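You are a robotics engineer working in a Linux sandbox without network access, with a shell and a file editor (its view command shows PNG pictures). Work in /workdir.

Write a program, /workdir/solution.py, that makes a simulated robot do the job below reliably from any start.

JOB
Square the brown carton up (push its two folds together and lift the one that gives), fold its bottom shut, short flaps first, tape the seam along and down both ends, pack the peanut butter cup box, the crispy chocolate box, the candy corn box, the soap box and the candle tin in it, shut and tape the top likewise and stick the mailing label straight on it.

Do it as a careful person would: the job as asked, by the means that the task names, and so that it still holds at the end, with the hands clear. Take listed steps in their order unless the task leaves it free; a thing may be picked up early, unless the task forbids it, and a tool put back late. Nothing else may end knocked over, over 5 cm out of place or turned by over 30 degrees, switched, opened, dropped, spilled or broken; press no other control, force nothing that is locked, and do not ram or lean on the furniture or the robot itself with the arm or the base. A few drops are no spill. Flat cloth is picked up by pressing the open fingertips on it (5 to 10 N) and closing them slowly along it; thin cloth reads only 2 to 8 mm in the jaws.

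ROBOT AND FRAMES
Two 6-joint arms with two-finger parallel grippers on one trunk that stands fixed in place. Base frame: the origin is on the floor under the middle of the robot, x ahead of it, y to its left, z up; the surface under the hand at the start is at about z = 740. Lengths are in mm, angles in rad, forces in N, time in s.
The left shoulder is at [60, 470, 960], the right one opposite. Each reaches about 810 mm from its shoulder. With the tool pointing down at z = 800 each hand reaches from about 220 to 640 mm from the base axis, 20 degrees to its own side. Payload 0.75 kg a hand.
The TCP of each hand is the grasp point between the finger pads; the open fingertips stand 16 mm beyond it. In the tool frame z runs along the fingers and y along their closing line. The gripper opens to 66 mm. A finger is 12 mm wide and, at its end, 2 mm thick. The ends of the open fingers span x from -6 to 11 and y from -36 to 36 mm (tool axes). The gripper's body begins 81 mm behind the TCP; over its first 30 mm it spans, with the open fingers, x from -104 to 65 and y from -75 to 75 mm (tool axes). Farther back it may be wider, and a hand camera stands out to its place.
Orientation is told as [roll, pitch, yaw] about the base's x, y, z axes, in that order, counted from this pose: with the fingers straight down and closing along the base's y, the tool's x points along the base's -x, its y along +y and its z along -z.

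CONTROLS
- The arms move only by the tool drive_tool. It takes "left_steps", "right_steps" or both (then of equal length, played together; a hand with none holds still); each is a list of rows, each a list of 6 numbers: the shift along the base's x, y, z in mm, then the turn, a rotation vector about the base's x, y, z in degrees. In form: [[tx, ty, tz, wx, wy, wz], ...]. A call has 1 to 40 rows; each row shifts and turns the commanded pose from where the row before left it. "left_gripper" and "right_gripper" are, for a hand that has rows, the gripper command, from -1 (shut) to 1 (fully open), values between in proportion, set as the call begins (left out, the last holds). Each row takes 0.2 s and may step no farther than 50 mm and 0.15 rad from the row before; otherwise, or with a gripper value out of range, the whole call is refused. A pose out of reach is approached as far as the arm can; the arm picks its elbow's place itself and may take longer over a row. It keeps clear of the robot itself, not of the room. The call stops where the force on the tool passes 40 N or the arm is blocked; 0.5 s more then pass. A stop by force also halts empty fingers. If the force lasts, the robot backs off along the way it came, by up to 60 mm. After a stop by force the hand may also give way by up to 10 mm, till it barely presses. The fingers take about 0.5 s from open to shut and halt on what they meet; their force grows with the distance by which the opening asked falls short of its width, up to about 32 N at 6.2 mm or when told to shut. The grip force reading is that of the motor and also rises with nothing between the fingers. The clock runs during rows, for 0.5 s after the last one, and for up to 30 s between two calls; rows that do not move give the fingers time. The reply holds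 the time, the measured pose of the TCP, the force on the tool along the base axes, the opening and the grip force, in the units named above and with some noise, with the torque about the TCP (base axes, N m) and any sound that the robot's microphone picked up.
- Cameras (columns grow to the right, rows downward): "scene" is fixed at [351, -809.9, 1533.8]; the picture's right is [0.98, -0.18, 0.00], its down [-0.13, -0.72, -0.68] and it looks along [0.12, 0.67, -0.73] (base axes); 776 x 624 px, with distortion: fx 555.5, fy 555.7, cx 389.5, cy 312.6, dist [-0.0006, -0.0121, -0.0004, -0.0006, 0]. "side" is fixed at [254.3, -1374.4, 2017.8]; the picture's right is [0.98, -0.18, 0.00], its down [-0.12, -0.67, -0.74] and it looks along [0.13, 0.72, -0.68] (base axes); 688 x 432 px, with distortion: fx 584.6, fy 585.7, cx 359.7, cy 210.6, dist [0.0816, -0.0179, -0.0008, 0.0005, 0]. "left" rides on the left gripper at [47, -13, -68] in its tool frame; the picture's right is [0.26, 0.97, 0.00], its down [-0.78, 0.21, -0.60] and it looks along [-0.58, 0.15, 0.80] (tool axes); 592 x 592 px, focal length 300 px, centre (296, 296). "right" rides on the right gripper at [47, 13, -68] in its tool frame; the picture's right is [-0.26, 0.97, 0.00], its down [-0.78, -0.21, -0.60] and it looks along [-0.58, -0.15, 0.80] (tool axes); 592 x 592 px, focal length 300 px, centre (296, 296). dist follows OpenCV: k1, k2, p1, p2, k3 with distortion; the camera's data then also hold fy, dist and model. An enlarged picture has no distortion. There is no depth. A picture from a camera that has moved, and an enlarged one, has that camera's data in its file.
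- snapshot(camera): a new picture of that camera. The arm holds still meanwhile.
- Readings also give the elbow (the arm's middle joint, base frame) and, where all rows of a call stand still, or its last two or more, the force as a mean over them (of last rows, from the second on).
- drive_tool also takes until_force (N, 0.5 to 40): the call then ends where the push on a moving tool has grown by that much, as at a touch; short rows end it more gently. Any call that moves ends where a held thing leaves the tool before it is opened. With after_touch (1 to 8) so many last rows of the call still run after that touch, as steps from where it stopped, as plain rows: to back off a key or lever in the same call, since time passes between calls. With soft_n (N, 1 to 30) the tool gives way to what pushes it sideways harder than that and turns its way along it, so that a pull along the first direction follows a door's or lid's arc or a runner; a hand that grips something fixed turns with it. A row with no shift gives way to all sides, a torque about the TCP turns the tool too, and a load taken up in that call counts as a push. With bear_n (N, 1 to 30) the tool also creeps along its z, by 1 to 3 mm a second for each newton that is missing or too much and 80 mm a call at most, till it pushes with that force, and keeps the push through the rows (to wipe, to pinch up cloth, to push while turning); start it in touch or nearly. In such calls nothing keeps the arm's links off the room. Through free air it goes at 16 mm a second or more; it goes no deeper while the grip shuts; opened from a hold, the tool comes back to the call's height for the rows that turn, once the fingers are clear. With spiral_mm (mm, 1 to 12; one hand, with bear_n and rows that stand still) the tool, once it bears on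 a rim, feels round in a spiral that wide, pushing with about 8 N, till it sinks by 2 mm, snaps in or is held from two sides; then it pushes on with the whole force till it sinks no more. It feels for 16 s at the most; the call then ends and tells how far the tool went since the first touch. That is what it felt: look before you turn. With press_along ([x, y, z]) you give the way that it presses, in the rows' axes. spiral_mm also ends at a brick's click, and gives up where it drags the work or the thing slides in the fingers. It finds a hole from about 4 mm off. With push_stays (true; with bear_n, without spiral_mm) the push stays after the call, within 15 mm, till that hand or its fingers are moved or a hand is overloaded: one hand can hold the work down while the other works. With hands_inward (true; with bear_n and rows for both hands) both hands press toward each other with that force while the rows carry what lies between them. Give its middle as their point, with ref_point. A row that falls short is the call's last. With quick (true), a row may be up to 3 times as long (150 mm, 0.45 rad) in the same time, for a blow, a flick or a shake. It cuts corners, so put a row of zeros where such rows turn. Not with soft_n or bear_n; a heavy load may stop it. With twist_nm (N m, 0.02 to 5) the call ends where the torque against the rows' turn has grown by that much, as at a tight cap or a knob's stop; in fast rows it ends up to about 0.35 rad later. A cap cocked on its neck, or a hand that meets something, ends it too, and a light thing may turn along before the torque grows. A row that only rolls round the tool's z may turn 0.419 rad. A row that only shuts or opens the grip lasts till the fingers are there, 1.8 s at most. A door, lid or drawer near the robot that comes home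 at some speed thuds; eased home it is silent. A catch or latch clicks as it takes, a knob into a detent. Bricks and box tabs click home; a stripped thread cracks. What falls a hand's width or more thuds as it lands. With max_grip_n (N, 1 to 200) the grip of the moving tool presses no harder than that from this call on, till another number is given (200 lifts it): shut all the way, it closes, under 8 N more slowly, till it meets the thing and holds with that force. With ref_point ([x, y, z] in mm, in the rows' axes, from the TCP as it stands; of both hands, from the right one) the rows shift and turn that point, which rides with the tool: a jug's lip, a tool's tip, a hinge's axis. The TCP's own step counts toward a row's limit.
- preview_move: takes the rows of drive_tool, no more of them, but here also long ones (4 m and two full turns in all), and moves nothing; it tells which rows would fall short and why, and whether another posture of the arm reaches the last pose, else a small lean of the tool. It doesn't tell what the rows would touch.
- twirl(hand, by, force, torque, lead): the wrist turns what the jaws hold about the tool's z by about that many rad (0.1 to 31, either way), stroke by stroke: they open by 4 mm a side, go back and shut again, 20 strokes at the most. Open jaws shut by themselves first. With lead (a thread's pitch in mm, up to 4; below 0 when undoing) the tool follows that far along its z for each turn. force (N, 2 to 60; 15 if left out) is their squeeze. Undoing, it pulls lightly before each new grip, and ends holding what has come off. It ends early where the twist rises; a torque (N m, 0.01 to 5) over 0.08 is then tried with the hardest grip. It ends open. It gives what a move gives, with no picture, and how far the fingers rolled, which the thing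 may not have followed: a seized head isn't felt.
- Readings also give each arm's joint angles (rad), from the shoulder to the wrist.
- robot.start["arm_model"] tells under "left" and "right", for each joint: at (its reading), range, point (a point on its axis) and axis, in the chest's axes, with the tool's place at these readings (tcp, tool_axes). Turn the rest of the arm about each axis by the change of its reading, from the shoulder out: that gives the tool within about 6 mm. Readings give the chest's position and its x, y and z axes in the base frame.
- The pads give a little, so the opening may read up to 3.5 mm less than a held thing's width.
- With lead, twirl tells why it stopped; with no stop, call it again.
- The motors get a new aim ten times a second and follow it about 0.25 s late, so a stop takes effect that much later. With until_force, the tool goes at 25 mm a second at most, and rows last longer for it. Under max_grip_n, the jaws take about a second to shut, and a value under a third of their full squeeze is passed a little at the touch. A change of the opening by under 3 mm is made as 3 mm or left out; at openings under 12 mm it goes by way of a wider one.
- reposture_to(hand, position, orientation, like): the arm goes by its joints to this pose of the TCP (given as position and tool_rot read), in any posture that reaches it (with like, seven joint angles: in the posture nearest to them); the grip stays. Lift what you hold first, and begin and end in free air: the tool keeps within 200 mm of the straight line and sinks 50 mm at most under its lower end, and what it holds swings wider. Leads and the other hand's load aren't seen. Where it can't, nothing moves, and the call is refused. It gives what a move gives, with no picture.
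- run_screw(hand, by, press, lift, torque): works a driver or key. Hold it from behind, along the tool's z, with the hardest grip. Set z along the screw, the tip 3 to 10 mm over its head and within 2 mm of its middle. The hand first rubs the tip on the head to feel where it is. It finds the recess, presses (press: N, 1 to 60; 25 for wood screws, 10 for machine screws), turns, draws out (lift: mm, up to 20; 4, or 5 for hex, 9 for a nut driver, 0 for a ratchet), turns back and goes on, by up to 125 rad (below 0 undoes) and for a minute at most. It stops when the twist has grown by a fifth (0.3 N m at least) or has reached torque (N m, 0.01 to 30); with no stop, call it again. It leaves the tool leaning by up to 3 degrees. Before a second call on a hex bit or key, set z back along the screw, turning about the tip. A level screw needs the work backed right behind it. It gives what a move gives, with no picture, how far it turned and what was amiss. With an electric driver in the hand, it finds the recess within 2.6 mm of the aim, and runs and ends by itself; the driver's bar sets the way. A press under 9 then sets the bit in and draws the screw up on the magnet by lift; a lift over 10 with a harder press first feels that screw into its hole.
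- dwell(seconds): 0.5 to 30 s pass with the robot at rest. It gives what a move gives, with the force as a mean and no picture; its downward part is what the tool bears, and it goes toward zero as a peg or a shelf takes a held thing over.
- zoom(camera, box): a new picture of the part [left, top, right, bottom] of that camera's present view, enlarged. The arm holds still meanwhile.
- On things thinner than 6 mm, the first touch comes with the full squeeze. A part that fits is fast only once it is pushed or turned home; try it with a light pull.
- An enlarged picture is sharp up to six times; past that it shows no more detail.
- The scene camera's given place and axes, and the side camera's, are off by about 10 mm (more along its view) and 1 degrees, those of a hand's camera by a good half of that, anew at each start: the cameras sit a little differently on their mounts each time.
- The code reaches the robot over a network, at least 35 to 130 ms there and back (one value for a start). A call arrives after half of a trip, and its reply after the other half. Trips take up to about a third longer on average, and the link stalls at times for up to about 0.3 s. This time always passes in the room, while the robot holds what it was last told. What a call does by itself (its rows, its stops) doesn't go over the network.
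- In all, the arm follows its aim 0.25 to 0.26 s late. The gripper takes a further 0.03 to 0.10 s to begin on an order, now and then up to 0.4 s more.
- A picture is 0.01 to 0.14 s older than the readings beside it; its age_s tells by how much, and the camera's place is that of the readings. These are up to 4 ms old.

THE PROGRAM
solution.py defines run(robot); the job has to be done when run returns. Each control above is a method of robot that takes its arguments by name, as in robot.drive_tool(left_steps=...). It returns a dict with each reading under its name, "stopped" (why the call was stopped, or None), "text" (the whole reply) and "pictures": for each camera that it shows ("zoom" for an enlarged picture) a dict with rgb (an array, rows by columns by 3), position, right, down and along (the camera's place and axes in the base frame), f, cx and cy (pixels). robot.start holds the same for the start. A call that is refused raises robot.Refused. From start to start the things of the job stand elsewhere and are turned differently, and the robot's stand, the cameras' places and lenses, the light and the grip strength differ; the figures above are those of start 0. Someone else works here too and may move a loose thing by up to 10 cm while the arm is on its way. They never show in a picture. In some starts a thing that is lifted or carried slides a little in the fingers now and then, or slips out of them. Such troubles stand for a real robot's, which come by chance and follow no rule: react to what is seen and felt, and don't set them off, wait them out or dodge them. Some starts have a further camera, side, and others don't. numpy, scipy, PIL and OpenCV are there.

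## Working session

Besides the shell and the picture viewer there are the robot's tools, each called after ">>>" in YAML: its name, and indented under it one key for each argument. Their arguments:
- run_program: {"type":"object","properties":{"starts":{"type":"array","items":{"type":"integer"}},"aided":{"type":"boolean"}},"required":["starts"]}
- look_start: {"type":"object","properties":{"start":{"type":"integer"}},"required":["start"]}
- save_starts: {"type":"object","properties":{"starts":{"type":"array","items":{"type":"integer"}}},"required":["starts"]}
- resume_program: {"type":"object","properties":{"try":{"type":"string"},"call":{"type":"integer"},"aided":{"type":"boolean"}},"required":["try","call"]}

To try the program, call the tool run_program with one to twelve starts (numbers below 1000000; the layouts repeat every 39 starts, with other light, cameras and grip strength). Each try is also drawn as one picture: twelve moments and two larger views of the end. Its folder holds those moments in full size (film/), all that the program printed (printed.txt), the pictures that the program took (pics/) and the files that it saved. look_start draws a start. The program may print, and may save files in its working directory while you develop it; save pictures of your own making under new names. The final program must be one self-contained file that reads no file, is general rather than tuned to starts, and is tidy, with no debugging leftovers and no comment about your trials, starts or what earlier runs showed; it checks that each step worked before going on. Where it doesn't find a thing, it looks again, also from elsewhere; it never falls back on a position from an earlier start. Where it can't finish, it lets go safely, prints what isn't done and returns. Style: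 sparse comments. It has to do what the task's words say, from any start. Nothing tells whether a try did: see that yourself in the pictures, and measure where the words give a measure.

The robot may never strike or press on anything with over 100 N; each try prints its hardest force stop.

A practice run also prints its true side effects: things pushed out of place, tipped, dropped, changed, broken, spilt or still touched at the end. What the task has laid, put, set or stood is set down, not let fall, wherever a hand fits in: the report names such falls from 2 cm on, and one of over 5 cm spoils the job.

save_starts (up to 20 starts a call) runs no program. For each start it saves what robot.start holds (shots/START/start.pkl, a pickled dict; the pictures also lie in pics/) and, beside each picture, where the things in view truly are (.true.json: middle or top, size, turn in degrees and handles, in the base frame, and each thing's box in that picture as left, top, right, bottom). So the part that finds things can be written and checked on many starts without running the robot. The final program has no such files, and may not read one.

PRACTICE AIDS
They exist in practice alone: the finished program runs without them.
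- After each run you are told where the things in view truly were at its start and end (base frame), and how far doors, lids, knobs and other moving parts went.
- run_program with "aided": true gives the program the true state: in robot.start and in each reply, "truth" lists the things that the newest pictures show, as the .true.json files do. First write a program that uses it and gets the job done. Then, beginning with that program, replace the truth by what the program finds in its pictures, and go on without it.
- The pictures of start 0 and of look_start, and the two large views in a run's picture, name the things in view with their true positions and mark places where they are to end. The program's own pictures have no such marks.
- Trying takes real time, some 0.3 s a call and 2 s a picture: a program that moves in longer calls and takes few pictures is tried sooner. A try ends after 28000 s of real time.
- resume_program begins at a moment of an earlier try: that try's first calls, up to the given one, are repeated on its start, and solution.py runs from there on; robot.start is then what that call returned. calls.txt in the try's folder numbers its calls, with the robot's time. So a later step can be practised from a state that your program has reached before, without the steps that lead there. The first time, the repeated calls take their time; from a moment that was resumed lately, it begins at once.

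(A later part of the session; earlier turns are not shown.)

```bash
cd /workdir; ls; wc -l src/* dev/*; cat src/a_geometry.py src/b_rig.py
```

```text
build.py
dev
exp
last.sh
mont.py
pics
runs
sh.sh
shots
solution.py
src
start0
v
    169 src/a_geometry.py
    144 src/b_rig.py
     72 src/c1_things.py
     79 src/c2_vision.py
    198 src/d_paths.py
    131 src/e_plan.py
    428 src/f_job.py
      0 dev/__pycache__
    227 dev/bot.py
     66 dev/ctl.py
      5 dev/ed.py
     15 dev/ex.py
     37 dev/fitarm.py
    120 dev/h.py
     54 dev/kin.py
     42 dev/lay.py
     45 dev/mock.py
     40 dev/mock2.py
     17 dev/off.py
     12 dev/rec.py
     77 dev/sfm.py
     90 dev/sim.py
   1221 dev/sol.py
    156 dev/steps.py
     34 dev/truth.py
   3479 total
"""Squares, tapes, packs and labels the carton with both arms. Lengths in mm, angles in degrees (joints in rad)."""
import collections
import itertools

import cv2
import numpy as np
from scipy.optimize import least_squares, minimize
from scipy.spatial.transform import Rotation


class Trouble(Exception):
    """A step did not work."""


# ---------------------------------------------------------------- geometry

X, Y, Z = np.eye(3)
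ZERO = np.zeros(3)
HANDS = ('left', 'right')
SIDE = {'left': 1, 'right': -1}
DOWN, FORWARD = np.diag([-1.0, 1.0, -1.0]), np.diag([1.0, -1.0, -1.0])
norm = np.linalg.norm


def vec(*values):
    return np.array(values, float)


def unit(v):
    return np.asarray(v, float) / norm(v)


def sin(degrees):
    return np.sin(np.radians(degrees))


def cos(degrees):
    return np.cos(np.radians(degrees))


def wrap(degrees, period=360):
    return (degrees + period / 2) % period - period / 2


def cross(a, b):
    return np.array([a[1] * b[2] - a[2] * b[1], a[2] * b[0] - a[0] * b[2], a[0] * b[1] - a[1] * b[0]])


def from_rotvec(w):
    return cv2.Rodrigues(np.asarray(w, float))[0]


def to_rotvec(R):
    return Rotation.from_matrix(R).as_rotvec()


def rot(axis, degrees):
    return from_rotvec(unit(axis) * np.radians(degrees))


def aim(z, x=None, y=None):
    """Tool axes with the fingers along z and the x or y axis as near as can be to the one given."""
    z = unit(z)
    y = unit(cross(z, x) if y is None else y - z * (y @ z))
    return np.column_stack([cross(y, z), y, z])


def steps(first, last, size):
    return np.linspace(first, last, max(1, int(np.ceil(abs(last - first) / size))) + 1)


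class Pose:
    """Place and axes of the TCP, with the force that the hand is to exert."""

    def __init__(self, p, R, F=ZERO):
        self.p, self.R, self.F = np.asarray(p, float), R, np.asarray(F, float)

    def __add__(self, shift):
        return Pose(self.p + shift, self.R, self.F)

    def at(self, point):
        return self.p + self.R @ point

    def back(self, distance):
        return Pose(self.p - distance * self.R[:, 2], self.R)


TIP = vec(4, 0, 16)


def placed(p, R, F=ZERO, point=TIP):
    """The pose that puts a point of the tool at p."""
    return Pose(p - R @ point, R, F)


# ---------------------------------------------------------------- arm model

SHOULDER = {h: vec(60, 470 * SIDE[h], 960) for h in HANDS}
MIRROR = {'left': vec(-1, 1, 1, -1, 1, -1), 'right': np.ones(6)}
LOWEST = vec(-3.054, -1.815, 0.035, -3.054, -1.833, -3.054)
HIGHEST = vec(3.054, 1.222, 3.107, 3.054, 2.199, 3.054)
UPPER_ARM, FOREARM, WRIST, REACH = vec(60, 0, 300), 300, 200, 590
STIFFNESS = vec(70, 300, 230, 60, 100, 8) * 1e3
FRICTION = vec(3, 1.5, 5.5, 3.5, 4.3, 3.5) / 1e3
GEAR_LOSS = vec(0.3, 0.6, 0.6, 0.3, 0.3, 0.3)
SAG = vec(0, 39, 19, 86, 20, 0) / 1e6


def chain(hand, q):
    """TCP, tool axes, and a point and the direction of each joint's axis."""
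    q = q * MIRROR[hand]
    frames = [np.eye(3)]
    for axis, angle in zip((Z, Y, Y, Z, Y, Z), q):
        frames.append(frames[-1] @ from_rotvec(axis * angle))
    shoulder = SHOULDER[hand]
    elbow = shoulder + frames[2] @ UPPER_ARM
    wrist = elbow + FOREARM * frames[3][:, 2]
    axes = np.array([frame[:, k] for frame, k in zip(frames[1:], (2, 1, 1, 2, 1, 2))]) * MIRROR[hand][:, None]
    return wrist + WRIST * frames[6][:, 2], frames[6], np.array([shoulder, shoulder, elbow, wrist, wrist, wrist]), axes


def forward(hand, q):
    return Pose(*chain(hand, q)[:2])


def stretch(hand, pose):
    return norm(pose.at(-WRIST * Z) - SHOULDER[hand])


def inverse(hand, pose, near=None):
    """Joint angles, in the wrist posture nearest to the given ones; out of reach the arm is straight."""
    w = pose.at(-WRIST * Z) - SHOULDER[hand]
    upper = norm(UPPER_ARM)
    d = np.clip(norm(w), 60, upper + FOREARM - 0.5)
    slope = np.arctan2(np.hypot(w[0], w[1]), w[2])
    q1 = np.arctan2(w[1], w[0])
    q2 = slope - np.arccos((upper ** 2 + d * d - FOREARM ** 2) / (2 * upper * d)) - np.arctan2(*UPPER_ARM[::2])
    q3 = slope + np.arccos((FOREARM ** 2 + d * d - upper ** 2) / (2 * FOREARM * d)) - q2
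    M = (from_rotvec(Z * q1) @ from_rotvec(Y * (q2 + q3))).T @ pose.R
    postures = [MIRROR[hand] * vec(q1, q2, q3, np.arctan2(s * M[1, 2], s * M[0, 2]),
                                   s * np.arccos(np.clip(M[2, 2], -1, 1)), np.arctan2(s * M[2, 1], -s * M[2, 0]))
                for s in (1, -1)]
    if near is None:
        return postures[0]
    for q in postures:
        q[3::2] += 2 * np.pi * np.round((near - q)[3::2] / (2 * np.pi))
    return min(postures, key=lambda q: np.abs(q - near).sum())


def joint_room(q):
    return min((q - LOWEST).min(), (HIGHEST - q).min())


def deflection(hand, q, loads):
    """How far the soft joints give under the arm's own weight and under (force, tool point) loads."""
    p, R, points, axes = chain(hand, q)
    weights = np.array([points[3]] * 3 + [p - 100 * R[:, 2]] * 3)
    total = -SAG * np.cross(axes, weights - points)[:, 2]
    for force, point in loads:
        total += np.cross(axes, p + R @ point - points) @ force / STIFFNESS
    return total


def shoulder_moment(hand, q, loads=()):
    """The weight that the shoulder has to lift, in kg m."""
    p, R, points, axes = chain(hand, q)
    masses = [(1.16, points[2]), (0.55, points[3]), (1.12, p - 100 * R[:, 2])]
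    masses += [(-force[2] / 9.81, p + R @ point) for force, point in loads]
    return sum(mass * cross(point - points[1], -Z) @ axes[1] for mass, point in masses) / 1000


# ---------------------------------------------------------------- motion

class Arm:
    """Turns true poses into commands, allowing for the joints' offsets, softness and friction."""

    def __init__(self, hand, reply):
        self.hand = hand
        self.offsets, self.mount_error = np.zeros(6), np.zeros(6)
        self.point, self.loads = TIP, []
        self.read(reply)
        self.restart()

    def read(self, reply):
        self.angles = np.delete(reply[self.hand + '_joint angles'], 2)
        self.opening = reply[self.hand + '_opening']
        self.reading = Pose(reply[self.hand + '_position'],
                            Rotation.from_euler('xyz', reply[self.hand + '_tool_rot']).as_matrix() @ DOWN)

    def restart(self):
        self.sent, self.goal, self.q = self.reading, self.pose, self.angles + self.offsets
        self.lead, self.trim = np.zeros(6), ZERO

    @property
    def pose(self):
        return forward(self.hand, self.angles + self.offsets)

    @property
    def tip(self):
        return self.pose.at(self.point)

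    @property
    def error(self):
        return self.goal.at(self.point) - self.tip

    def command(self, goal, q):
        give = deflection(self.hand, q, self.loads + [(-goal.F, self.point)])
        friction = self.lead * (FRICTION + GEAR_LOSS * np.abs(give))
        return forward(self.hand, q - give + friction - self.offsets)

    def row(self, goal):
        q = inverse(self.hand, goal + self.trim, self.q)
        if joint_room(q) < -0.05 or stretch(self.hand, goal) > REACH + 16:
            raise Trouble(f'the {self.hand} hand cannot reach {goal.p.round()}')
        self.lead = np.where(np.abs(q - self.q) > 0.0015, np.sign(q - self.q), self.lead)
        self.goal, self.q = goal, q
        command = self.command(goal, q)
        row = np.r_[command.p - self.sent.p, np.degrees(to_rotvec(command.R @ self.sent.R.T))]
        row /= max(1, norm(row[:3]) / 49.5, norm(row[3:]) / 8.5)
        row = np.r_[row[:3].round(1), row[3:].round(2)]
        self.sent = Pose(self.sent.p + row[:3], from_rotvec(np.radians(row[3:])) @ self.sent.R)
        return row.tolist()

    def between(self, a, b, share):
        R = from_rotvec(to_rotvec(b.R @ a.R.T) * share) @ a.R
        start = a.at(self.point)
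        return placed(start + (b.at(self.point) - start) * share, R, a.F + (b.F - a.F) * share, self.point)


def by_hand(make):
    return {h: make(h) for h in HANDS}


class Rig:
    def __init__(self, robot):
        self.robot = robot
        self.arms = by_hand(lambda h: Arm(h, robot.start))
        self.heard = ''

    def call(self, control, **arguments):
        reply = getattr(self.robot, control)(**arguments)
        if control != 'snapshot':
            for arm in self.arms.values():
                arm.read(reply)
            self.heard += reply.get('heard') or ''
        return reply

    def drive(self, paths, **options):
        rows = {h + '_steps': [self.arms[h].row(goal) for goal in path] for h, path in paths.items()}
        stopped = self.call('drive_tool', **rows, **options)['stopped']
        if stopped:
            for h in paths:
                self.arms[h].restart()
            raise Trouble(stopped)

    def move(self, ways, speed=28, turn=6, **options):
        """Straight lines through the poses given for each hand; speed and turn are per row."""
        ways = {h: [self.arms[h].goal] + (way if isinstance(way, list) else [way]) for h, way in ways.items()}
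        paths = {h: [] for h in ways}
        for i in range(1, max(map(len, ways.values()))):
            legs = {h: (way[min(i, len(way)) - 1], way[min(i, len(way) - 1)]) for h, way in ways.items()}
            count = int(np.ceil(max(max(norm(b.p - a.p) / speed, norm(b.F - a.F) / 2.5, 0.1,
                                        np.degrees(norm(to_rotvec(b.R @ a.R.T))) / turn) for a, b in legs.values())))
            for h, leg in legs.items():
                paths[h] += [self.arms[h].between(*leg, (k + 1) / count) for k in range(count)]
        for i in range(0, max(map(len, paths.values())), 40):
            self.drive({h: path[i:i + 40] for h, path in paths.items()}, **options)

    def swing(self, goals, turn=7.5, **options):
        """A move by the joints, into the usual wrist posture."""
        spans = {h: (self.arms[h].q, inverse(h, goal)) for h, goal in goals.items()}
        shares = steps(0, 1, 0.08 / max(np.abs(b - a).max() + 1e-6 for a, b in spans.values()))[1:]
        for h in goals:
            self.arms[h].trim = ZERO
        self.move({h: [forward(h, a + (b - a) * s) for s in shares] for h, (a, b) in spans.items()}, 42, turn, **options)

    def reposture(self, hand, goal, near=None):
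        arm = self.arms[hand]
        q = inverse(hand, goal, near)
        arm.lead, arm.trim = np.zeros(6), ZERO
        command = arm.command(goal, q)
        position, angles = command.p.round(1), Rotation.from_matrix(command.R @ DOWN).as_euler('xyz').round(4)
        reply = self.call('reposture_to', hand=hand, position=position.tolist(), orientation=angles.tolist(),
                          like=np.insert(q - arm.offsets, 2, 0).round(3).tolist())
        arm.goal, arm.q = goal, inverse(hand, goal, arm.angles)
        arm.sent = Pose(position, Rotation.from_euler('xyz', angles).as_matrix() @ DOWN)
        if reply['stopped']:
            arm.restart()
            raise Trouble(reply['stopped'])

    def correct(self, hand, axes=np.eye(3), gain=0.7):
        """Takes a part of the present error along the given axes into the coming rows."""
        arm, axes = self.arms[hand], np.reshape(axes, (-1, 3))
        arm.trim = np.clip(arm.trim + gain * axes.T @ (axes @ arm.error), -20, 20)

    def settle(self, hands, tolerance=2.0, axes=np.eye(3)):
        for _ in range(3):
            off = [h for h in hands if norm(np.reshape(axes, (-1, 3)) @ self.arms[h].error) > tolerance]
            if not off:
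                return
            for h in off:
                self.correct(h, axes)
            self.drive({h: [self.arms[h].goal] for h in off})

    def shift(self, shifts, **options):
        self.move({h: Pose(self.arms[h].goal.p + shift, self.arms[h].goal.R) for h, shift in shifts.items()}, **options)

    def grip(self, hands, opening, rows=2, **options):
        orders = {h + '_gripper': min(1.0, opening / 33 - 1) for h in hands}
        self.drive({h: [self.arms[h].goal] * rows for h in hands}, **orders, **options)

    def wait(self, seconds):
        self.call('dwell', seconds=seconds)wc: dev/__pycache__: Is a directory
```

```bash
cd /workdir; cat src/c1_things.py src/c2_vision.py src/d_paths.py
```

```text
# ---------------------------------------------------------------- the things

TABLE, BOARD = 740, 746
PLATFORM_EDGE, PLATFORM_TOP = 182, 833
TOOL_BOARD, TREAT_BOARD = (165, 140), (160, 100)
HALF_N, HALF_T, HALF_DEPTH, SKIN, FLAP = 86.5, 121.5, 50.5, 2, 86
HALF_FLAT, HALF_OPEN = 205, 137
FOOTPRINT = (HALF_N + SKIN, HALF_T + SKIN)
RIM = {'bottom up': 927, 'upright': 843}
HEIGHT = {'flat': 760, 'tube': 917, 'bottom up': 1013, 'on its side': 917, 'upright': 929}
LYING_Z = 828.5
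GUN_Z, ROLLER, ROLL, ROLL_AT = 775, 12.5, 54, vec(-109, 58, 0)
LABEL, LABEL_Z = (114, 76), 821

Treat = collections.namedtuple('Treat', 'name length width height hue n t base offset lean')
TREATS = [Treat('peanut butter cup box', 110, 52, 28, 170, -33, 32, 0, 0, 0),
          Treat('crispy chocolate box', 105, 50, 26, 95, 33, 42, 0, 0, 0),
          Treat('candy corn box', 85, 50, 30, 46, 33, 42, 26, 0, 0),
          Treat('soap box', 75, 50, 30, 270, -33, 70, 28, 17, 0),
          Treat('candle tin', 54, 54, 36, 20, -33, 0, 28, 0, 8)]


class Place:
    """A spot on the table with a heading. The carton's axes are n (across the seam), t (along it) and z."""

    def __init__(self, x, y, yaw):
        self.c, self.yaw, self.R = vec(x, y, 0), yaw, rot(Z, yaw)
        self.n, self.t = self.R[:, 0], self.R[:, 1]

    def __repr__(self):
        return f'({self.c[0]:.1f}, {self.c[1]:.1f}) turned {self.yaw:.1f}'

    @property
    def values(self):
        return vec(*self.c[:2], self.yaw)

    def at(self, n=0, t=0, z=0):
        return self.c + self.R @ vec(n, t, z)

    def world(self, points):
        return self.c + points @ self.R.T

    def local(self, points):
        return (points - self.c) @ self.R

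    def moved(self, n=0, t=0, turn=0):
        return Place(*self.at(n, t)[:2], self.yaw + turn)

    def toward(self, other, share):
        return Place(*(self.values + (other.values - self.values) * share))

    def near(self, other, distance, turn):
        return norm(self.c - other.c) <= distance and abs(wrap(self.yaw - other.yaw)) <= turn

    def tip(self, p, R, F=ZERO, point=TIP):
        return placed(self.at(*p), self.R @ R, self.R @ F, point)

    def corners(self, half):
        return self.world(vec([1, 1, 0], [-1, 1, 0], [-1, -1, 0], [1, -1, 0]) * vec(*half, 0))

    def gap(self, half, points):
        """How far the points lie outside the rectangle that is centred here; below zero inside."""
        d = np.abs(self.local(points)[..., :2]) - half
        return norm(np.maximum(d, 0), axis=-1) + np.minimum(d.max(-1), 0)


def apart(a, half_a, b, half_b):
    """The gap between two rectangles."""
    return max((np.abs(p.local(q.at())[:2]) - half_p - np.abs(p.R.T @ q.R)[:2, :2] @ half_q).max()
               for p, half_p, q, half_q in ((a, half_a, b, half_b), (b, half_b, a, half_a)))


# ---------------------------------------------------------------- cameras

MOUNT_AT = by_hand(lambda h: vec(47.55, -12.6 * SIDE[h], -67.77))
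MOUNT_AXES = by_hand(lambda h: Rotation.from_matrix([[0.2561 * SIDE[h], -0.7757, -0.5768],
                                                     [0.9666, 0.2055 * SIDE[h], 0.1528 * SIDE[h]],
                                                     [0, -0.5967, 0.8025]]).as_matrix())


class View:
    """A picture of a hand's camera, with the joint angles at which it was taken."""

    def __init__(self, arm, picture):
        self.hand, self.rgb, self.opening = arm.hand, picture['rgb'], arm.opening
        self.f, self.middle = picture['f'], vec(picture['cx'], picture['cy']) - 0.5
        axes = Rotation.from_matrix(np.column_stack([picture[k] for k in ('right', 'down', 'along')])).as_matrix()
        tool = placed(vec(*picture['position']), axes @ MOUNT_AXES[self.hand].T, point=MOUNT_AT[self.hand])
        self.angles = inverse(self.hand, tool, arm.angles)
        self.adjust(arm.offsets, arm.mount_error)

    def adjust(self, offsets, mount_error):
        self.tool = forward(self.hand, self.angles + offsets)
        self.C = self.tool.at(MOUNT_AT[self.hand] + mount_error[:3])
        self.R = self.tool.R @ from_rotvec(mount_error[3:]) @ MOUNT_AXES[self.hand]

    def project(self, points):
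        local = (points - self.C) @ self.R
        return local[..., :2] / np.maximum(local[..., 2:], 1e-3) * self.f + self.middle

    def rays(self, pixels):
        """Directions in the camera's own axes."""
        d = (np.asarray(pixels, float) - self.middle) / self.f
        d = np.concatenate([d, np.ones(d.shape[:-1] + (1,))], -1)
        return d / norm(d, axis=-1, keepdims=True)

    def on_level(self, pixels, z):
        d = self.rays(pixels) @ self.R.T
        return self.C + d * ((z - self.C[2]) / d[..., 2:])


def matches(views):
    """Pairs of views and of rays that show the same point."""
    sift, found, rows = cv2.SIFT_create(1200, contrastThreshold=0.02), [], []
    for view in views:
        bright = np.median([other.rgb.max(2) for other in views if other.hand == view.hand], axis=0)
        mask = cv2.erode((bright > 0.5 * np.percentile(bright, 75)).astype(np.uint8), np.ones((11, 11)))
        points, looks = sift.detectAndCompute(cv2.cvtColor(view.rgb, cv2.COLOR_RGB2GRAY), mask)
        found.append((view.rays([point.pt for point in points]), looks))
    for (i, (rays_a, a)), (j, (rays_b, b)) in itertools.combinations(enumerate(found), 2):
        rows += [np.r_[i, j, rays_a[best.queryIdx], rays_b[best.trainIdx]]
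                 for best, second in cv2.BFMatcher().knnMatch(a, b, k=2) if best.distance < 0.7 * second.distance]
    rows = np.array(rows)
    return rows[:, 0].astype(int), rows[:, 1].astype(int), rows[:, 2:5], rows[:, 5:]


def calibration(views):
    """For each hand, the offsets of the joints and the error of the camera's mount that make the views agree."""
    i, j, rays_a, rays_b = matches(views)
    spread = np.r_[np.radians([1.5, 0.5, 0.5, 3, 1.5, 1.5]), 3, 3, 3, np.radians([0.4] * 3)]

    def unpack(x):
        return {h: np.split(part * spread, 2) for h, part in zip(HANDS, np.split(x, 2))}

    def misfit(x):
        for view in views:
            view.adjust(*unpack(x)[view.hand])
        C, R = np.array([view.C for view in views]), np.array([view.R for view in views])
        a, b = np.einsum('nij,nj->ni', R[i], rays_a), np.einsum('nij,nj->ni', R[j], rays_b)
        normal_a, normal_b = np.cross(C[j] - C[i], a), np.cross(C[j] - C[i], b)
        return views[0].f * (normal_a * b).sum(1) / np.sqrt((normal_a ** 2 + normal_b ** 2).sum(1))

    x = np.zeros(24)
    for scale in (12, 6, 3, 1.5, 0.7, 0.4, 0.4):
        weight = 0.5 / scale / (1 + (misfit(x) / scale) ** 2)
        x = least_squares(lambda x: np.r_[misfit(x) * weight, x], x, max_nfev=6).x
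    if (np.abs(misfit(x)) < 1).sum() < 200:
        raise Trouble('the pictures of the hands do not agree')
    return unpack(x)


# ---------------------------------------------------------------- poses

GRIPPER_BODY = vec([65, 12, -96], [65, -12, -96], [25, 75, -100], [25, -75, -100], [-113, 0, -140], [35, 0, -200])


def leaning(heading, lean, roll=0):
    """Fingers down, the wrist leaning toward a heading; unrolled, the hand's camera is on the low side."""
    return rot(Z, heading) @ rot(Y, lean) @ FORWARD @ rot(Z, roll)


def bearing(v):
    return np.degrees(np.arctan2(v[1], v[0]))


def strain(hand, pose, loads=()):
    """Above zero, the pose is near the end of what the arm can do; roughly in mm."""
    q, body = inverse(hand, pose), pose.p + GRIPPER_BODY @ pose.R.T
    return max(stretch(hand, pose) - 575, 200 * (0.15 - joint_room(q)), 100 * (0.3 - q[4]),
               400 * (shoulder_moment(hand, q, loads) - 1.47),
               PLATFORM_EDGE + 6 - body[body[:, 2] < PLATFORM_TOP + 6, 0].min(initial=1000))


def easiest(cost, choices):
    """The first choice that costs nothing, else the cheapest."""
    costs = []
    for choice in choices:
        costs.append(cost(choice))
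        if costs[-1] <= 0:
            return choice
    return choices[int(np.argmin(costs))]


def reachable(hand, make, choices):
    return make(easiest(lambda choice: strain(hand, make(choice)), choices))


def both(make, values):
    return by_hand(lambda h: [make(h, value) for value in values])


def raised(hand, pose, z):
    """The pose lifted till the fingertips are at z, and drawn toward the shoulder where that is out of reach."""
    pose = Pose(pose.p + max(0, z - pose.at(TIP)[2]) * Z, pose.R)
    inward = (SHOULDER[hand] - pose.at(-WRIST * Z)) * (1, 1, 0)
    return pose + 1.15 * max(0, stretch(hand, pose) - 580) * unit(inward)


def watching(hand, target, heading, distance, height):
    """The pose that shows a target in the part of the picture that the fingers leave free."""
    R = leaning(heading + 5 * SIDE[hand], np.degrees(np.arctan2(distance, height - target[2])) - 13)
    return placed(vec(*target[:2], height) + distance * rot(Z, heading) @ X, R, point=MOUNT_AT[hand])


def lookout(hand, place, top, turn=0):
    heading = bearing(SHOULDER[hand] - place.at()) + (turn - 12) * SIDE[hand]
    return watching(hand, place.at(z=(TABLE + top) / 2), heading, 250, max(1060, top + 165))


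def station(hand, index):
    """Poses that show the whole table from differing postures."""
    x, y, z, about_x, about_y, about_z = [(400, 330, 1010, 0, 0, 0), (420, 400, 960, -28, 12, -35),
                                          (430, 190, 970, -25, -18, -10), (350, 260, 1050, 18, -10, -55),
                                          (470, 250, 950, 10, 15, 25), (400, 150, 1030, -35, -5, -60)][index]
    s = SIDE[hand]
    return Pose(vec(x, s * y, z), rot(Z, s * about_z) @ from_rotvec(np.radians([s * about_x, about_y, 0])) @ DOWN)


SQUEEZE = [10, 20, 40, 60, 90, 115], [16, 11, 8, 7, 4.5, 1]


def on_flat(hand, flat, above=0, force=0):
    return flat.tip((0, 110 * SIDE[hand], 752 + above), leaning(90 * SIDE[hand], 33), -force * Z)


def backing(flat, angle, gap=0, above=0, force=1):
    """The shut left fingers at the fold that stays on the table, while the walls stand at that angle."""
    push = -np.interp(angle, *SQUEEZE) * Y + np.interp(angle, [14, 28], [1, 0]) * vec(0, 2.5, -4)
    return flat.tip((0, HALF_FLAT + 3 * sin(angle) + gap, np.interp(angle, [20, 32, 90], [742, 744, 749]) + above),
                    rot(X, -np.interp(angle, [40, 85], [30, 46])) @ DOWN, force * push, vec(4, -2, 16))


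def raising(flat, angle, gap=0, above=0, force=1):
    """One right fingertip in the hinge of the fold that gives, the other one over the upper wall."""
    p = -4, -36 - 170 * cos(angle) - gap, 741.5 + 170 * sin(angle) + above
    down = np.interp(angle, [10, 26, 45, 80, 90, 135], [0, 1.5, 3.5, 5, 10, 9])
    R = rot(X, 9) @ rot(Y, -np.interp(angle, [25, 70], [0, 28])) @ DOWN
    return flat.tip(p, R, force * (np.interp(angle, *SQUEEZE) * Y - down * Z), vec(8, -33, 16))


PINCHES = [(26, 25, 0), (21, 25, 0), (16, 25, 0), (11, 25, 0), (7, 25, 0), (7, 12, 4), (7, 0, 8)]


def pinching(hand, box, depth, style, angle=0, lift=0, out=0):
    """On the near short flaps of the lying carton, tipped up by that angle; it reaches depth beyond its middle."""
    tilt, height, splay = style
    tilt = 25 if out and not angle else tilt
    R, bend = box.R @ rot(Y, angle), rot(Z, -splay * SIDE[hand] * angle / 90)
    centre = box.at(z=TABLE + depth * sin(angle) + (HALF_N + SKIN) * cos(angle) + lift)
    axes = R @ bend @ leaning(180, 90 - tilt)
    return placed(centre + R @ (vec(-47, HALF_T * SIDE[hand], height) - 36 * bend @ X) - out * axes[:, 2], axes)


def clamping(hand, box, angle=0, lift=0, out=0, force=0):
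    """On the end walls of the carton that stands bottom up, tipped away from the robot by that angle."""
    s, R = SIDE[hand], box.R @ rot(Y, angle)
    centre = box.at(z=TABLE + (HALF_DEPTH + FLAP) * cos(angle) + (HALF_N + SKIN) * sin(angle) + lift)
    return placed(centre + R @ vec(-55, s * (HALF_T + SKIN + out), 9), R @ leaning(90 * s, 90), R @ (-s * force * Y))


def on_short_flap(hand, box, rim, angle, out=0, across=0, lean=None):
    s, radius = SIDE[hand], 52
    normal = vec(0, s * cos(angle), sin(angle))
    p = vec(across, s * (HALF_T - radius * sin(angle)), rim - 4 + radius * cos(angle)) + (4 + out) * normal
    force = 0 if out else np.interp(angle, [0, 15, 90, 150], [0, 1.5, 3, 3.5])
    return box.tip(p, leaning(90 * s, lean or min(45, 154 - angle), 180), -force * normal)


def on_long_flap(hand, box, rim, angle, out=0, press=0):
    s = SIDE[hand]

    def make(heading, angle=90):
        normal = vec(s * cos(angle), 0, sin(angle))
        p = vec(s * (HALF_N - 62 * sin(angle)), 18 * s, rim + 62 * cos(angle)) + (3 + out) * normal
        force = press + (0 if out else np.interp(angle, [0, 15, 90], [0, 1.5, 3.5]))
        return box.tip(p, leaning(heading, 47), -force * normal)
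    headings = range(70, 125, 5) if hand == 'left' else range(-150, -180, -5)
    return make(easiest(lambda heading: max(strain(hand, make(heading, a)) for a in (0, 90)), headings), angle)


def caging(hand, box, rim, out=0, above=0):
    """The open fingers on either side of the corner that is nearest to the hand's shoulder."""
    s = SIDE[hand]

    def make(choice):
        angle, lean = choice
        middle = vec(HALF_N + SKIN - 33 * sin(angle), HALF_T + SKIN - 33 * cos(angle))
        p = s * (middle + (out + 6) * vec(cos(angle), sin(angle)))
        return box.tip((*p, rim - 20 + above), leaning(angle + 90 - 90 * s, lean))
    return reachable(hand, make, [(45, 15), (50, 22), (55, 29), (60, 36), (65, 43), (68, 50)])


def straddling(box, rim, above=0, force=0):
    return box.tip((0, 70, rim + SKIN + above), leaning(90, 30), -force * Z)


def steadying(box, rim, above=0, force=0):
    def make(choice):
        return box.tip((60, choice[0], rim + SKIN + above), leaning(choice[1], 40), -force * Z)
    return reachable('left', make, [(-30, 15), (-30, 30), (-20, 45), (-10, 55), (0, 60)])


class Grasp:
    """Where the tape gun is in the right hand: its roller and its axes, in tool axes."""
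    ON_HANDLE = Pose(vec(-184, 33, -9), rot(Y, -38) @ DOWN @ rot(Z, 180))

    def __init__(self, pivot=8, slide=ZERO):
        self.pivot, self.slide = pivot, slide
        self.R = rot(Y, -pivot) @ self.ON_HANDLE.R.T
        self.roller = slide - self.R @ self.ON_HANDLE.p
        self.loads = [(-4.5 * Z, self.roller + self.R @ vec(-112, 45, 0))]

    def rolling(self, box, t, z, lean, force=ZERO):
        """The roller in the seam's plane, the handle leaning ahead."""
        gun = rot(X, -lean) @ np.column_stack([-Z, -Y, -X])
        return box.tip((0, t, z), gun @ self.R.T, force, self.roller)

    def lying(self, gun, above=0):
        """The gun on its side; the hand is canted round the handle, which keeps the wrist from straightening."""
        def make(cant):
            handle = self.ON_HANDLE.p
            return gun.tip(handle + (GUN_Z + above) * Z, rot(X, -cant) @ self.R.T, point=self.roller + self.R @ handle)

        def wrist_turn(cant):
            return 3.65 - inverse('right', make(cant) + -above * Z)[3] % (2 * np.pi)
        return make(easiest(wrist_turn, range(0, 18, 2)) + 0.15 * above)


def holding(treat, base, R, lean):
    """On a treat whose underside has its middle at base."""
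    return placed(base + R @ vec(-treat.offset, 0, treat.height - 16), R @ leaning(0, lean))


def stowing(treat, box, t, z):
    """The treat is rolled, so that the gripper's body stays in the middle of the opening."""
    s, roll = np.sign(treat.n), 18
    base = box.at(treat.n + 2 * s, t, z + treat.width / 2 * sin(roll))
    return holding(treat, base, box.R @ rot(Y, -roll * s) @ rot(Z, 90), treat.lean)


def holding_label(place, z, back=0, rise=0):
    """The label's near third between the fingertips, bent up by 30 degrees; place and z are those of the flat label."""
    return place.tip((-40 - back, 0, z + 12 + rise), rot(Y, 30) @ rot(Z, -40) @ aim(X, x=Y))


def patting(place, z, along, above=0, force=0):
    return place.tip((along, 0, z + above), leaning(0, 30), -force * Z)
```

```bash
cd /workdir; cat src/e_plan.py; cat dev/sim.py
```

```text
# ---------------------------------------------------------------- where to work

def best_place(wishes, start):
    """The place near the given one at which the wishes, each above zero where unmet, are met best."""
    def misfit(x):
        return norm(np.r_[np.maximum(wishes(Place(*x)), 0), 0.04 * (x - start.values) * (1, 1, 3)])
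    x = start.values
    for size in (30, 12):
        simplex = x + size * vec([0, 0, 0], [1, 0, 0], [0, 1, 0], [0, 0, 0.25])
        x = minimize(misfit, x, method='Nelder-Mead', options=dict(initial_simplex=simplex, xatol=1, fatol=0.2)).x
    return Place(*x)


def strains(poses):
    return [strain(h, pose) for h in HANDS for pose in poses[h]]


def pinch_style(spot, depth):
    return easiest(lambda style: max(strain(h, pinching(h, spot, depth, style, 90, 12)) for h in HANDS), PINCHES)


def tape_track(top):
    """The roller's t, z and the handle's lean: up the first end, along the seam and down the other end."""
    wall, z = HALF_T + SKIN + ROLLER, top + ROLLER
    return ([(-wall, top - drop, -37) for drop in (46, 33, 20, 7)],
            [(t, z, np.interp(t, [-112, -55, 116], [-4, 15, 42])) for t in (-112, -85, -55, -20, 15, 50, 80, 116)],
            [(wall, top - drop, 44) for drop in (8, 21, 35, 48)])


class Bench:
    """What is known of the table and of the things on it."""

    def __init__(self, edge, boards, gun, label, treats):
        self.edge, self.boards, self.gun, self.label, self.treats = edge, boards, gun, label, treats

    def treat_outlines(self, but=None):
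        return [(place, (t.length / 2, t.width / 2)) for t, place in self.treats.items() if t is not but]

    def crowding(self, place, half, overhang, margin=12):
        corners = place.corners(half)
        others = self.boards + self.treat_outlines() + [(self.gun.moved(-141, 50), (153, 62))]
        return [2 * excess for excess in [-overhang - self.edge.local(corners)[:, 0].min(),
                                          max(margin - apart(place, half, *other) for other in others)]]

    def room_to_stand(self, box, overhang):
        corners = box.corners(FOOTPRINT)
        return self.crowding(box, FOOTPRINT, overhang) + [2 * (PLATFORM_EDGE + 8 - corners[:, 0].min()),
                                                          (-8 - self.edge.local(corners)[:, 0].min()) / 10]

    def room_to_pinch(self, box, depth, spot):
        style = pinch_style(spot, depth)
        corners = box.corners((HALF_DEPTH + FLAP, HALF_T))
        return [PLATFORM_EDGE + 8 - corners[:, 0].min()] + strains(
            both(lambda h, out: pinching(h, box, depth, style, out=out), (0, 62)))

    def room_to_fold(self, box, rim):
        return (strains(both(lambda h, angle: on_short_flap(h, box, rim, angle), (0, 150)))
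                + strains(both(lambda h, angle: on_long_flap(h, box, rim, angle), (0,)))
                + strains(both(lambda h, out: caging(h, box, rim, out), (0,))))

    def room_to_set_down(self, box, depth):
        style = pinch_style(box, depth)
        return strains(both(lambda h, out: pinching(h, box, depth, style, 90, 12, out), (0,)))

    def middle(self, yaw=0):
        return Place(385, 0, yaw)

    def shift_for_tube(self, flat, spot):
        return np.clip(flat.at(0, 85)[1] - spot.c[1], 80, 170)

    def spot_for_flat(self, flat, spot):
        def wishes(flat):
            shift, fingers = self.shift_for_tube(flat, spot), (50, HALF_FLAT + 24)
            return (self.crowding(flat, (HALF_OPEN, HALF_FLAT), 70, 3) + self.crowding(flat, fingers, 70, 0)
                    + [2 * (ROLL - flat.moved(0, -HALF_FLAT - 30).gap((52, 30), self.gun.at(*ROLL_AT)))]
                    + [max(-apart(flat, (50, HALF_FLAT + 45), *other) for other in self.treat_outlines())]
                    + [strain('left', backing(flat, 2)), strain('left', backing(flat.moved(0, -shift), 90))]
                    + [strain('right', raising(flat, 2)), strain('right', raising(flat.moved(0, -shift), 137))]
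                    + self.room_to_pinch(flat.moved(0, 85 - shift), HALF_DEPTH + FLAP, spot))
        if max(wishes(flat)) <= 4:
            return flat
        return best_place(wishes, Place(425, flat.c[1], 0))

    def spot_for_bottom(self):
        return best_place(lambda box: self.room_to_stand(box, 30) + self.room_to_fold(box, RIM['bottom up'])
                          + self.room_to_set_down(box, HALF_DEPTH + FLAP), self.middle())

    def spot_for_taping(self, now, rim):
        grasp, (first_end, seam, second_end) = Grasp(), tape_track(rim + SKIN)
        track = [(-175, *first_end[0][1:]), first_end[-1], seam[0], seam[2], seam[-1], second_end[-1]]

        def wishes(box):
            return (self.room_to_stand(box, 65) + self.room_to_stand(now.toward(box, 0.6), 80)
                    + [1.5 * strain('right', grasp.rolling(box, *point), grasp.loads) for point in track]
                    + [strain('left', straddling(box, rim)), strain('left', steadying(box, rim))]
                    + strains(both(lambda h, out: caging(h, box, rim, out), (0,))))
        return best_place(wishes, self.middle(54))

    def spot_for_lying(self, spot):
        def wishes(box):
            return (self.crowding(box, (HALF_DEPTH + SKIN, HALF_T), 10) + self.crowding(box.moved(-43), (94, 124), 110)
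                    + self.room_to_pinch(box, HALF_DEPTH + SKIN, spot)
                    + strains(both(lambda h, out: clamping(h, box, 90, out=out), (0,))))
        return best_place(wishes, Place(max(425, spot.c[0]), spot.c[1], 0))

    def spot_for_packing(self):
        def wishes(box):
            return (self.room_to_stand(box, 45) + self.room_to_fold(box, RIM['upright'])
                    + self.room_to_set_down(box, HALF_DEPTH + SKIN)
                    + [strain('left', stowing(treat, box, 42, 940)) for treat in TREATS[:2]])
        return best_place(wishes, self.middle())

    def spot_for_treat(self, treat, box):
        """A free and level place within easy reach of the left hand."""
        def cost(place):
            half = (treat.length / 2 + 5, 62)
            own = (treat.length / 2, treat.width / 2)
            return max([5 - self.edge.local(place.corners(own))[:, 0].min(), 40 - apart(place, half, box, FOOTPRINT)]
                       + [-apart(place, half, *other) for other in self.treat_outlines(but=treat)]
                       + [min(4 - apart(place, own, *board), 4 + board[0].gap(board[1], place.corners(own)).max())
                          for board in self.boards])
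        start = self.treats[treat]
        places = [Place(x, y, bearing(SHOULDER['left'] - vec(x, y, 0)))
                  for x in range(300, 600, 15) for y in range(200, 620, 15)
                  if norm(SHOULDER['left'][:2] - (x, y)) < 540]
        return easiest(cost, sorted(places, key=lambda place: norm(place.c - start.c)))

    def level(self, place):
        return BOARD if any(board.gap(half, place.at()) < 0 for board, half in self.boards) else TABLE
"""kinematic + collision dry run of the job: sim.py [starts]"""
import sys,os; sys.path.insert(0,'/workdir/dev')
from sol import *
import sol, lay, inspect as insp
np.set_printoptions(precision=1, suppress=True, linewidth=220)
def bench(s):
    L=lay.layout(s); lab=Place(*L['label'][:2],L['tyaw']); T={t:Place(*u['centre'][:2],u['yaw']) for t,u in zip(TREATS,L['treats'])}
    return Bench(lab.moved(-199,469),[(lab.moved(-5,74),TOOL_BOARD),(T[TREATS[0]].moved(-95,-45),TREAT_BOARD)],lab.moved(135,93),lab,T),Place(*L['c'][:2],L['yaw'])
def boxpts(lo,hi,n=(3,3,2)): return np.array(list(itertools.product(*[np.linspace(a,b,k) for a,b,k in zip(lo,hi,n)])))
BODY=[((-34,-75,-100),(25,75,-72)),((-113,-25,-140),(-60,25,-92)),((25,-12,-96),(65,25,-73)),((-35,-35,-230),(35,35,-100))]
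def handpts(o):
    f=[(x,s*(o/2+y),z) for s in(1,-1) for x,y,z in((-1,1.5,16),(9,1.5,16),(-14,12,-20),(17,12,-12),(-27,26,-55),(24,20,-38),(29,26,-52))]
    return np.vstack([f]+[boxpts(*b,(3,5,2) if i==0 else (3,2,3)) for i,b in enumerate(BODY)])
GUN=np.array([ROLL_AT+(54*cos(a),54*sin(a),z) for a in range(0,360,30) for z in(-27,27)]+[(x,y,z) for x in(-294,-230) for y in(23,43) for z in(-15,15)]+[(0,0,-25),(0,0,25),(-12,25,25),(-12,25,-25)])
def depth(P,lo,hi): return np.minimum(P-lo,np.array(hi)-P).min(1).max()
class Mock:
    def __init__(s,n):
        import pickle; s.start=pickle.load(open(f'/workdir/shots/{n}/start.pkl','rb')); s.t=0; s.o=by_hand(lambda h:66); s.calls=0; s.pics=0
class Sim(Job):
    def __init__(s,n):
        s.n=n; super().__init__(Mock(n)); s.issues={}; s.B,s.flat=bench(n); s.held=None; s.notes=[]
    def where(s): return next(f'{f.function}@{f.lineno}' for f in insp.stack(0) if f.function in vars(Job) and f.function not in('approach','rise','roll','pat','look'))+':'+s.shape[:3]
    def issue(s,k,v):
        k=s.w+' '+k; s.issues[k]=max(s.issues.get(k,-1e9),v)
    def call(s,c,**k):
        s.robot.calls+=1; s.robot.t+=k.get('seconds',0); return dict(stopped=None)
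    def look(s,hands=HANDS): s.robot.pics+=len(hands); return []
    def calibrate(s,v): pass
    def reposture(s,h,goal,near=None): a=s.arms[h]; a.goal=goal; a.q=a.angles=inverse(h,goal,near); a.sent=a.command(goal,a.q)
    def find_things(s,v): s.bench,s.box=s.B,s.flat
    def find_carton(s,v,g):
        s.box=g; f=[x.function for x in insp.stack(0)]
        if 'tip_up' in f: s.angles={(k,h):0 for k in('short','long') for h in HANDS}; s.notes.append(f'up{g}')
        if 'twist' in f or 'slide_flat' in f or 'tip_over' in f: s.notes.append(f[2][:5]+str(g))
        if 'fold_short_flaps' in f: s.angles.update({('short',h):90 if h=='right' or s.shape!='upright' else 61 for h in HANDS})
        if 'hold_long_flaps' in f: s.angles={(k,h):53 if k=='long' else 90 for k in('short','long') for h in HANDS}
        return True
    def find_gun(s,v): return True
    find_label=find_gun
    def find_grasp(s,v): s.grasp=Grasp(8)
    def find_treat(s,t,v): s.held=t; return True
    def find_label_in_hand(s,v,spot): return spot
    def drive(s,paths,**k):
        s.w=s.where(); n=len(next(iter(paths.values()))); s.robot.t+=n*.2+.6; s.robot.calls+=1
        for h in paths:
            if h+'_gripper' in k:
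                o=(k[h+'_gripper']+1)*33
                if o==0 and 'take_gun' in s.w: o=22
                if o==0 and 'pick' in s.w: o=s.held.width
                s.arms[h].opening=o
        for i in range(n):
            for h in paths:
                a=s.arms[h]; q0=a.q; sent=a.sent; g=paths[h][i]
                q=inverse(h,g,a.q); a.goal,a.q,a.angles=g,q,q
                if np.abs(q-q0).max()>.3: s.issue(h[0]+' jump',np.abs(q-q0).max())
                if joint_room(q)<.08: s.issue(h[0]+f' limit{np.argmin(np.minimum(q-LOWEST,HIGHEST-q))+1}',-joint_room(q))
                if q[4]<.15: s.issue(h[0]+' q5',-q[4])
                if stretch(h,g)>590: s.issue(h[0]+' reach',stretch(h,g))
                M=shoulder_moment(h,q,a.loads)
                if M>1.51: s.issue(h[0]+' M',M*100)
            if s.bench is None: continue
            P={h:a.goal.p+handpts(a.opening)@a.goal.R.T for h,a in s.arms.items()}
            if s.grasp: g=s.arms['right'].goal; P['gun']=g.at(s.grasp.roller)+GUN@(g.R@s.grasp.R).T
            B=s.bench
            obs=[('platform',Place(0,0,0),(-300,-700,700),(178,700,832)),('feeder',B.label,(-33,-60,740),(85,60,821)),('card',B.label,(270,249,740),(460,669,760))]+[('card',B.label,(270+.36*z,249,740),(400,669,740+z)) for z in(70,140,200,265)]
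            if not s.grasp: obs+=[('roll',B.gun,(-159,36,740),(-59,80,804)),('roll',B.gun,(-131,8,740),(-87,108,804)),('roll',B.gun,(-147,20,740),(-71,96,804)),('handle',B.gun,(-294,23,740),(-167,43,790))]
            obs+=[(t.name[:4],p,(-t.length/2,-t.width/2,740),(t.length/2,t.width/2,746+t.height)) for t,p in B.treats.items() if not(t is s.held and s.w[:4] in('pick','pack','brin'))]
            free=[f.function for f in insp.stack(0)[:6]]
            if 'swing' in free or s.w[:4] in('take','retu','pick','brin','loca'):
                H=s.clear_height()-25; hf={'flat':(137,205),'tube':(137,124),'on its side':(137,124)}.get(s.shape,FOOTPRINT)
                if s.w[:4] not in('insp',) and s.shape!='flat' and len(paths)+(s.w[:4]!='fold')>1: obs.append(('carton',s.box,(-hf[0],-hf[1],740),(*hf,H if not(s.w[:3] in('lab','run')) else s.rim+2)))
            for h,p in P.items():
                if i%2 and i<n-1: continue
                for name,pl,lo,hi in obs:
                    if name in('handle','roll') and s.w[:4] in('take','retu') and h=='right': continue
                    d=depth(pl.local(p),lo,hi)
                    if d>-3: s.issue(f'{h[0]} hits {name}',d)
                if p[:,2].min()<738: s.issue(h[0]+' table',740-p[:,2].min())
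                o='left' if h!='left' else 'right'; g=s.arms[o].goal; loc=(p-g.p)@g.R
                d=max(depth(loc,*b) for b in BODY+[((-20,-s.arms[o].opening/2-12,-72),(20,s.arms[o].opening/2+12,10))])
                if d>-8: s.issue(h[0]+' hits other hand',d)
    def settle(s,*a,**k): s.robot.t+=.8; s.robot.calls+=1
if __name__=='__main__':
    import time; tot={}
    for n in [int(a) for a in sys.argv[1:] if a.isdigit()] or range(39):
        t0=time.time(); j=Sim(n)
        for st in j.STEPS[:int(os.environ.get('N',99))]: getattr(j,st)()
        if '-v' in sys.argv: print(n,f't={j.robot.t:.0f} calls={j.robot.calls} pics={j.robot.pics} cpu={time.time()-t0:.0f}',j.flat,*[x.replace(' turned','') for x in j.notes])
        for k,v in j.issues.items(): tot.setdefault(k,[]).append((v,n))
    for k,v in sorted(tot.items()): print(k,len(v),' '.join(f'{n}:{x:.3g}' for x,n in sorted(v)[::-1][:7]))
```

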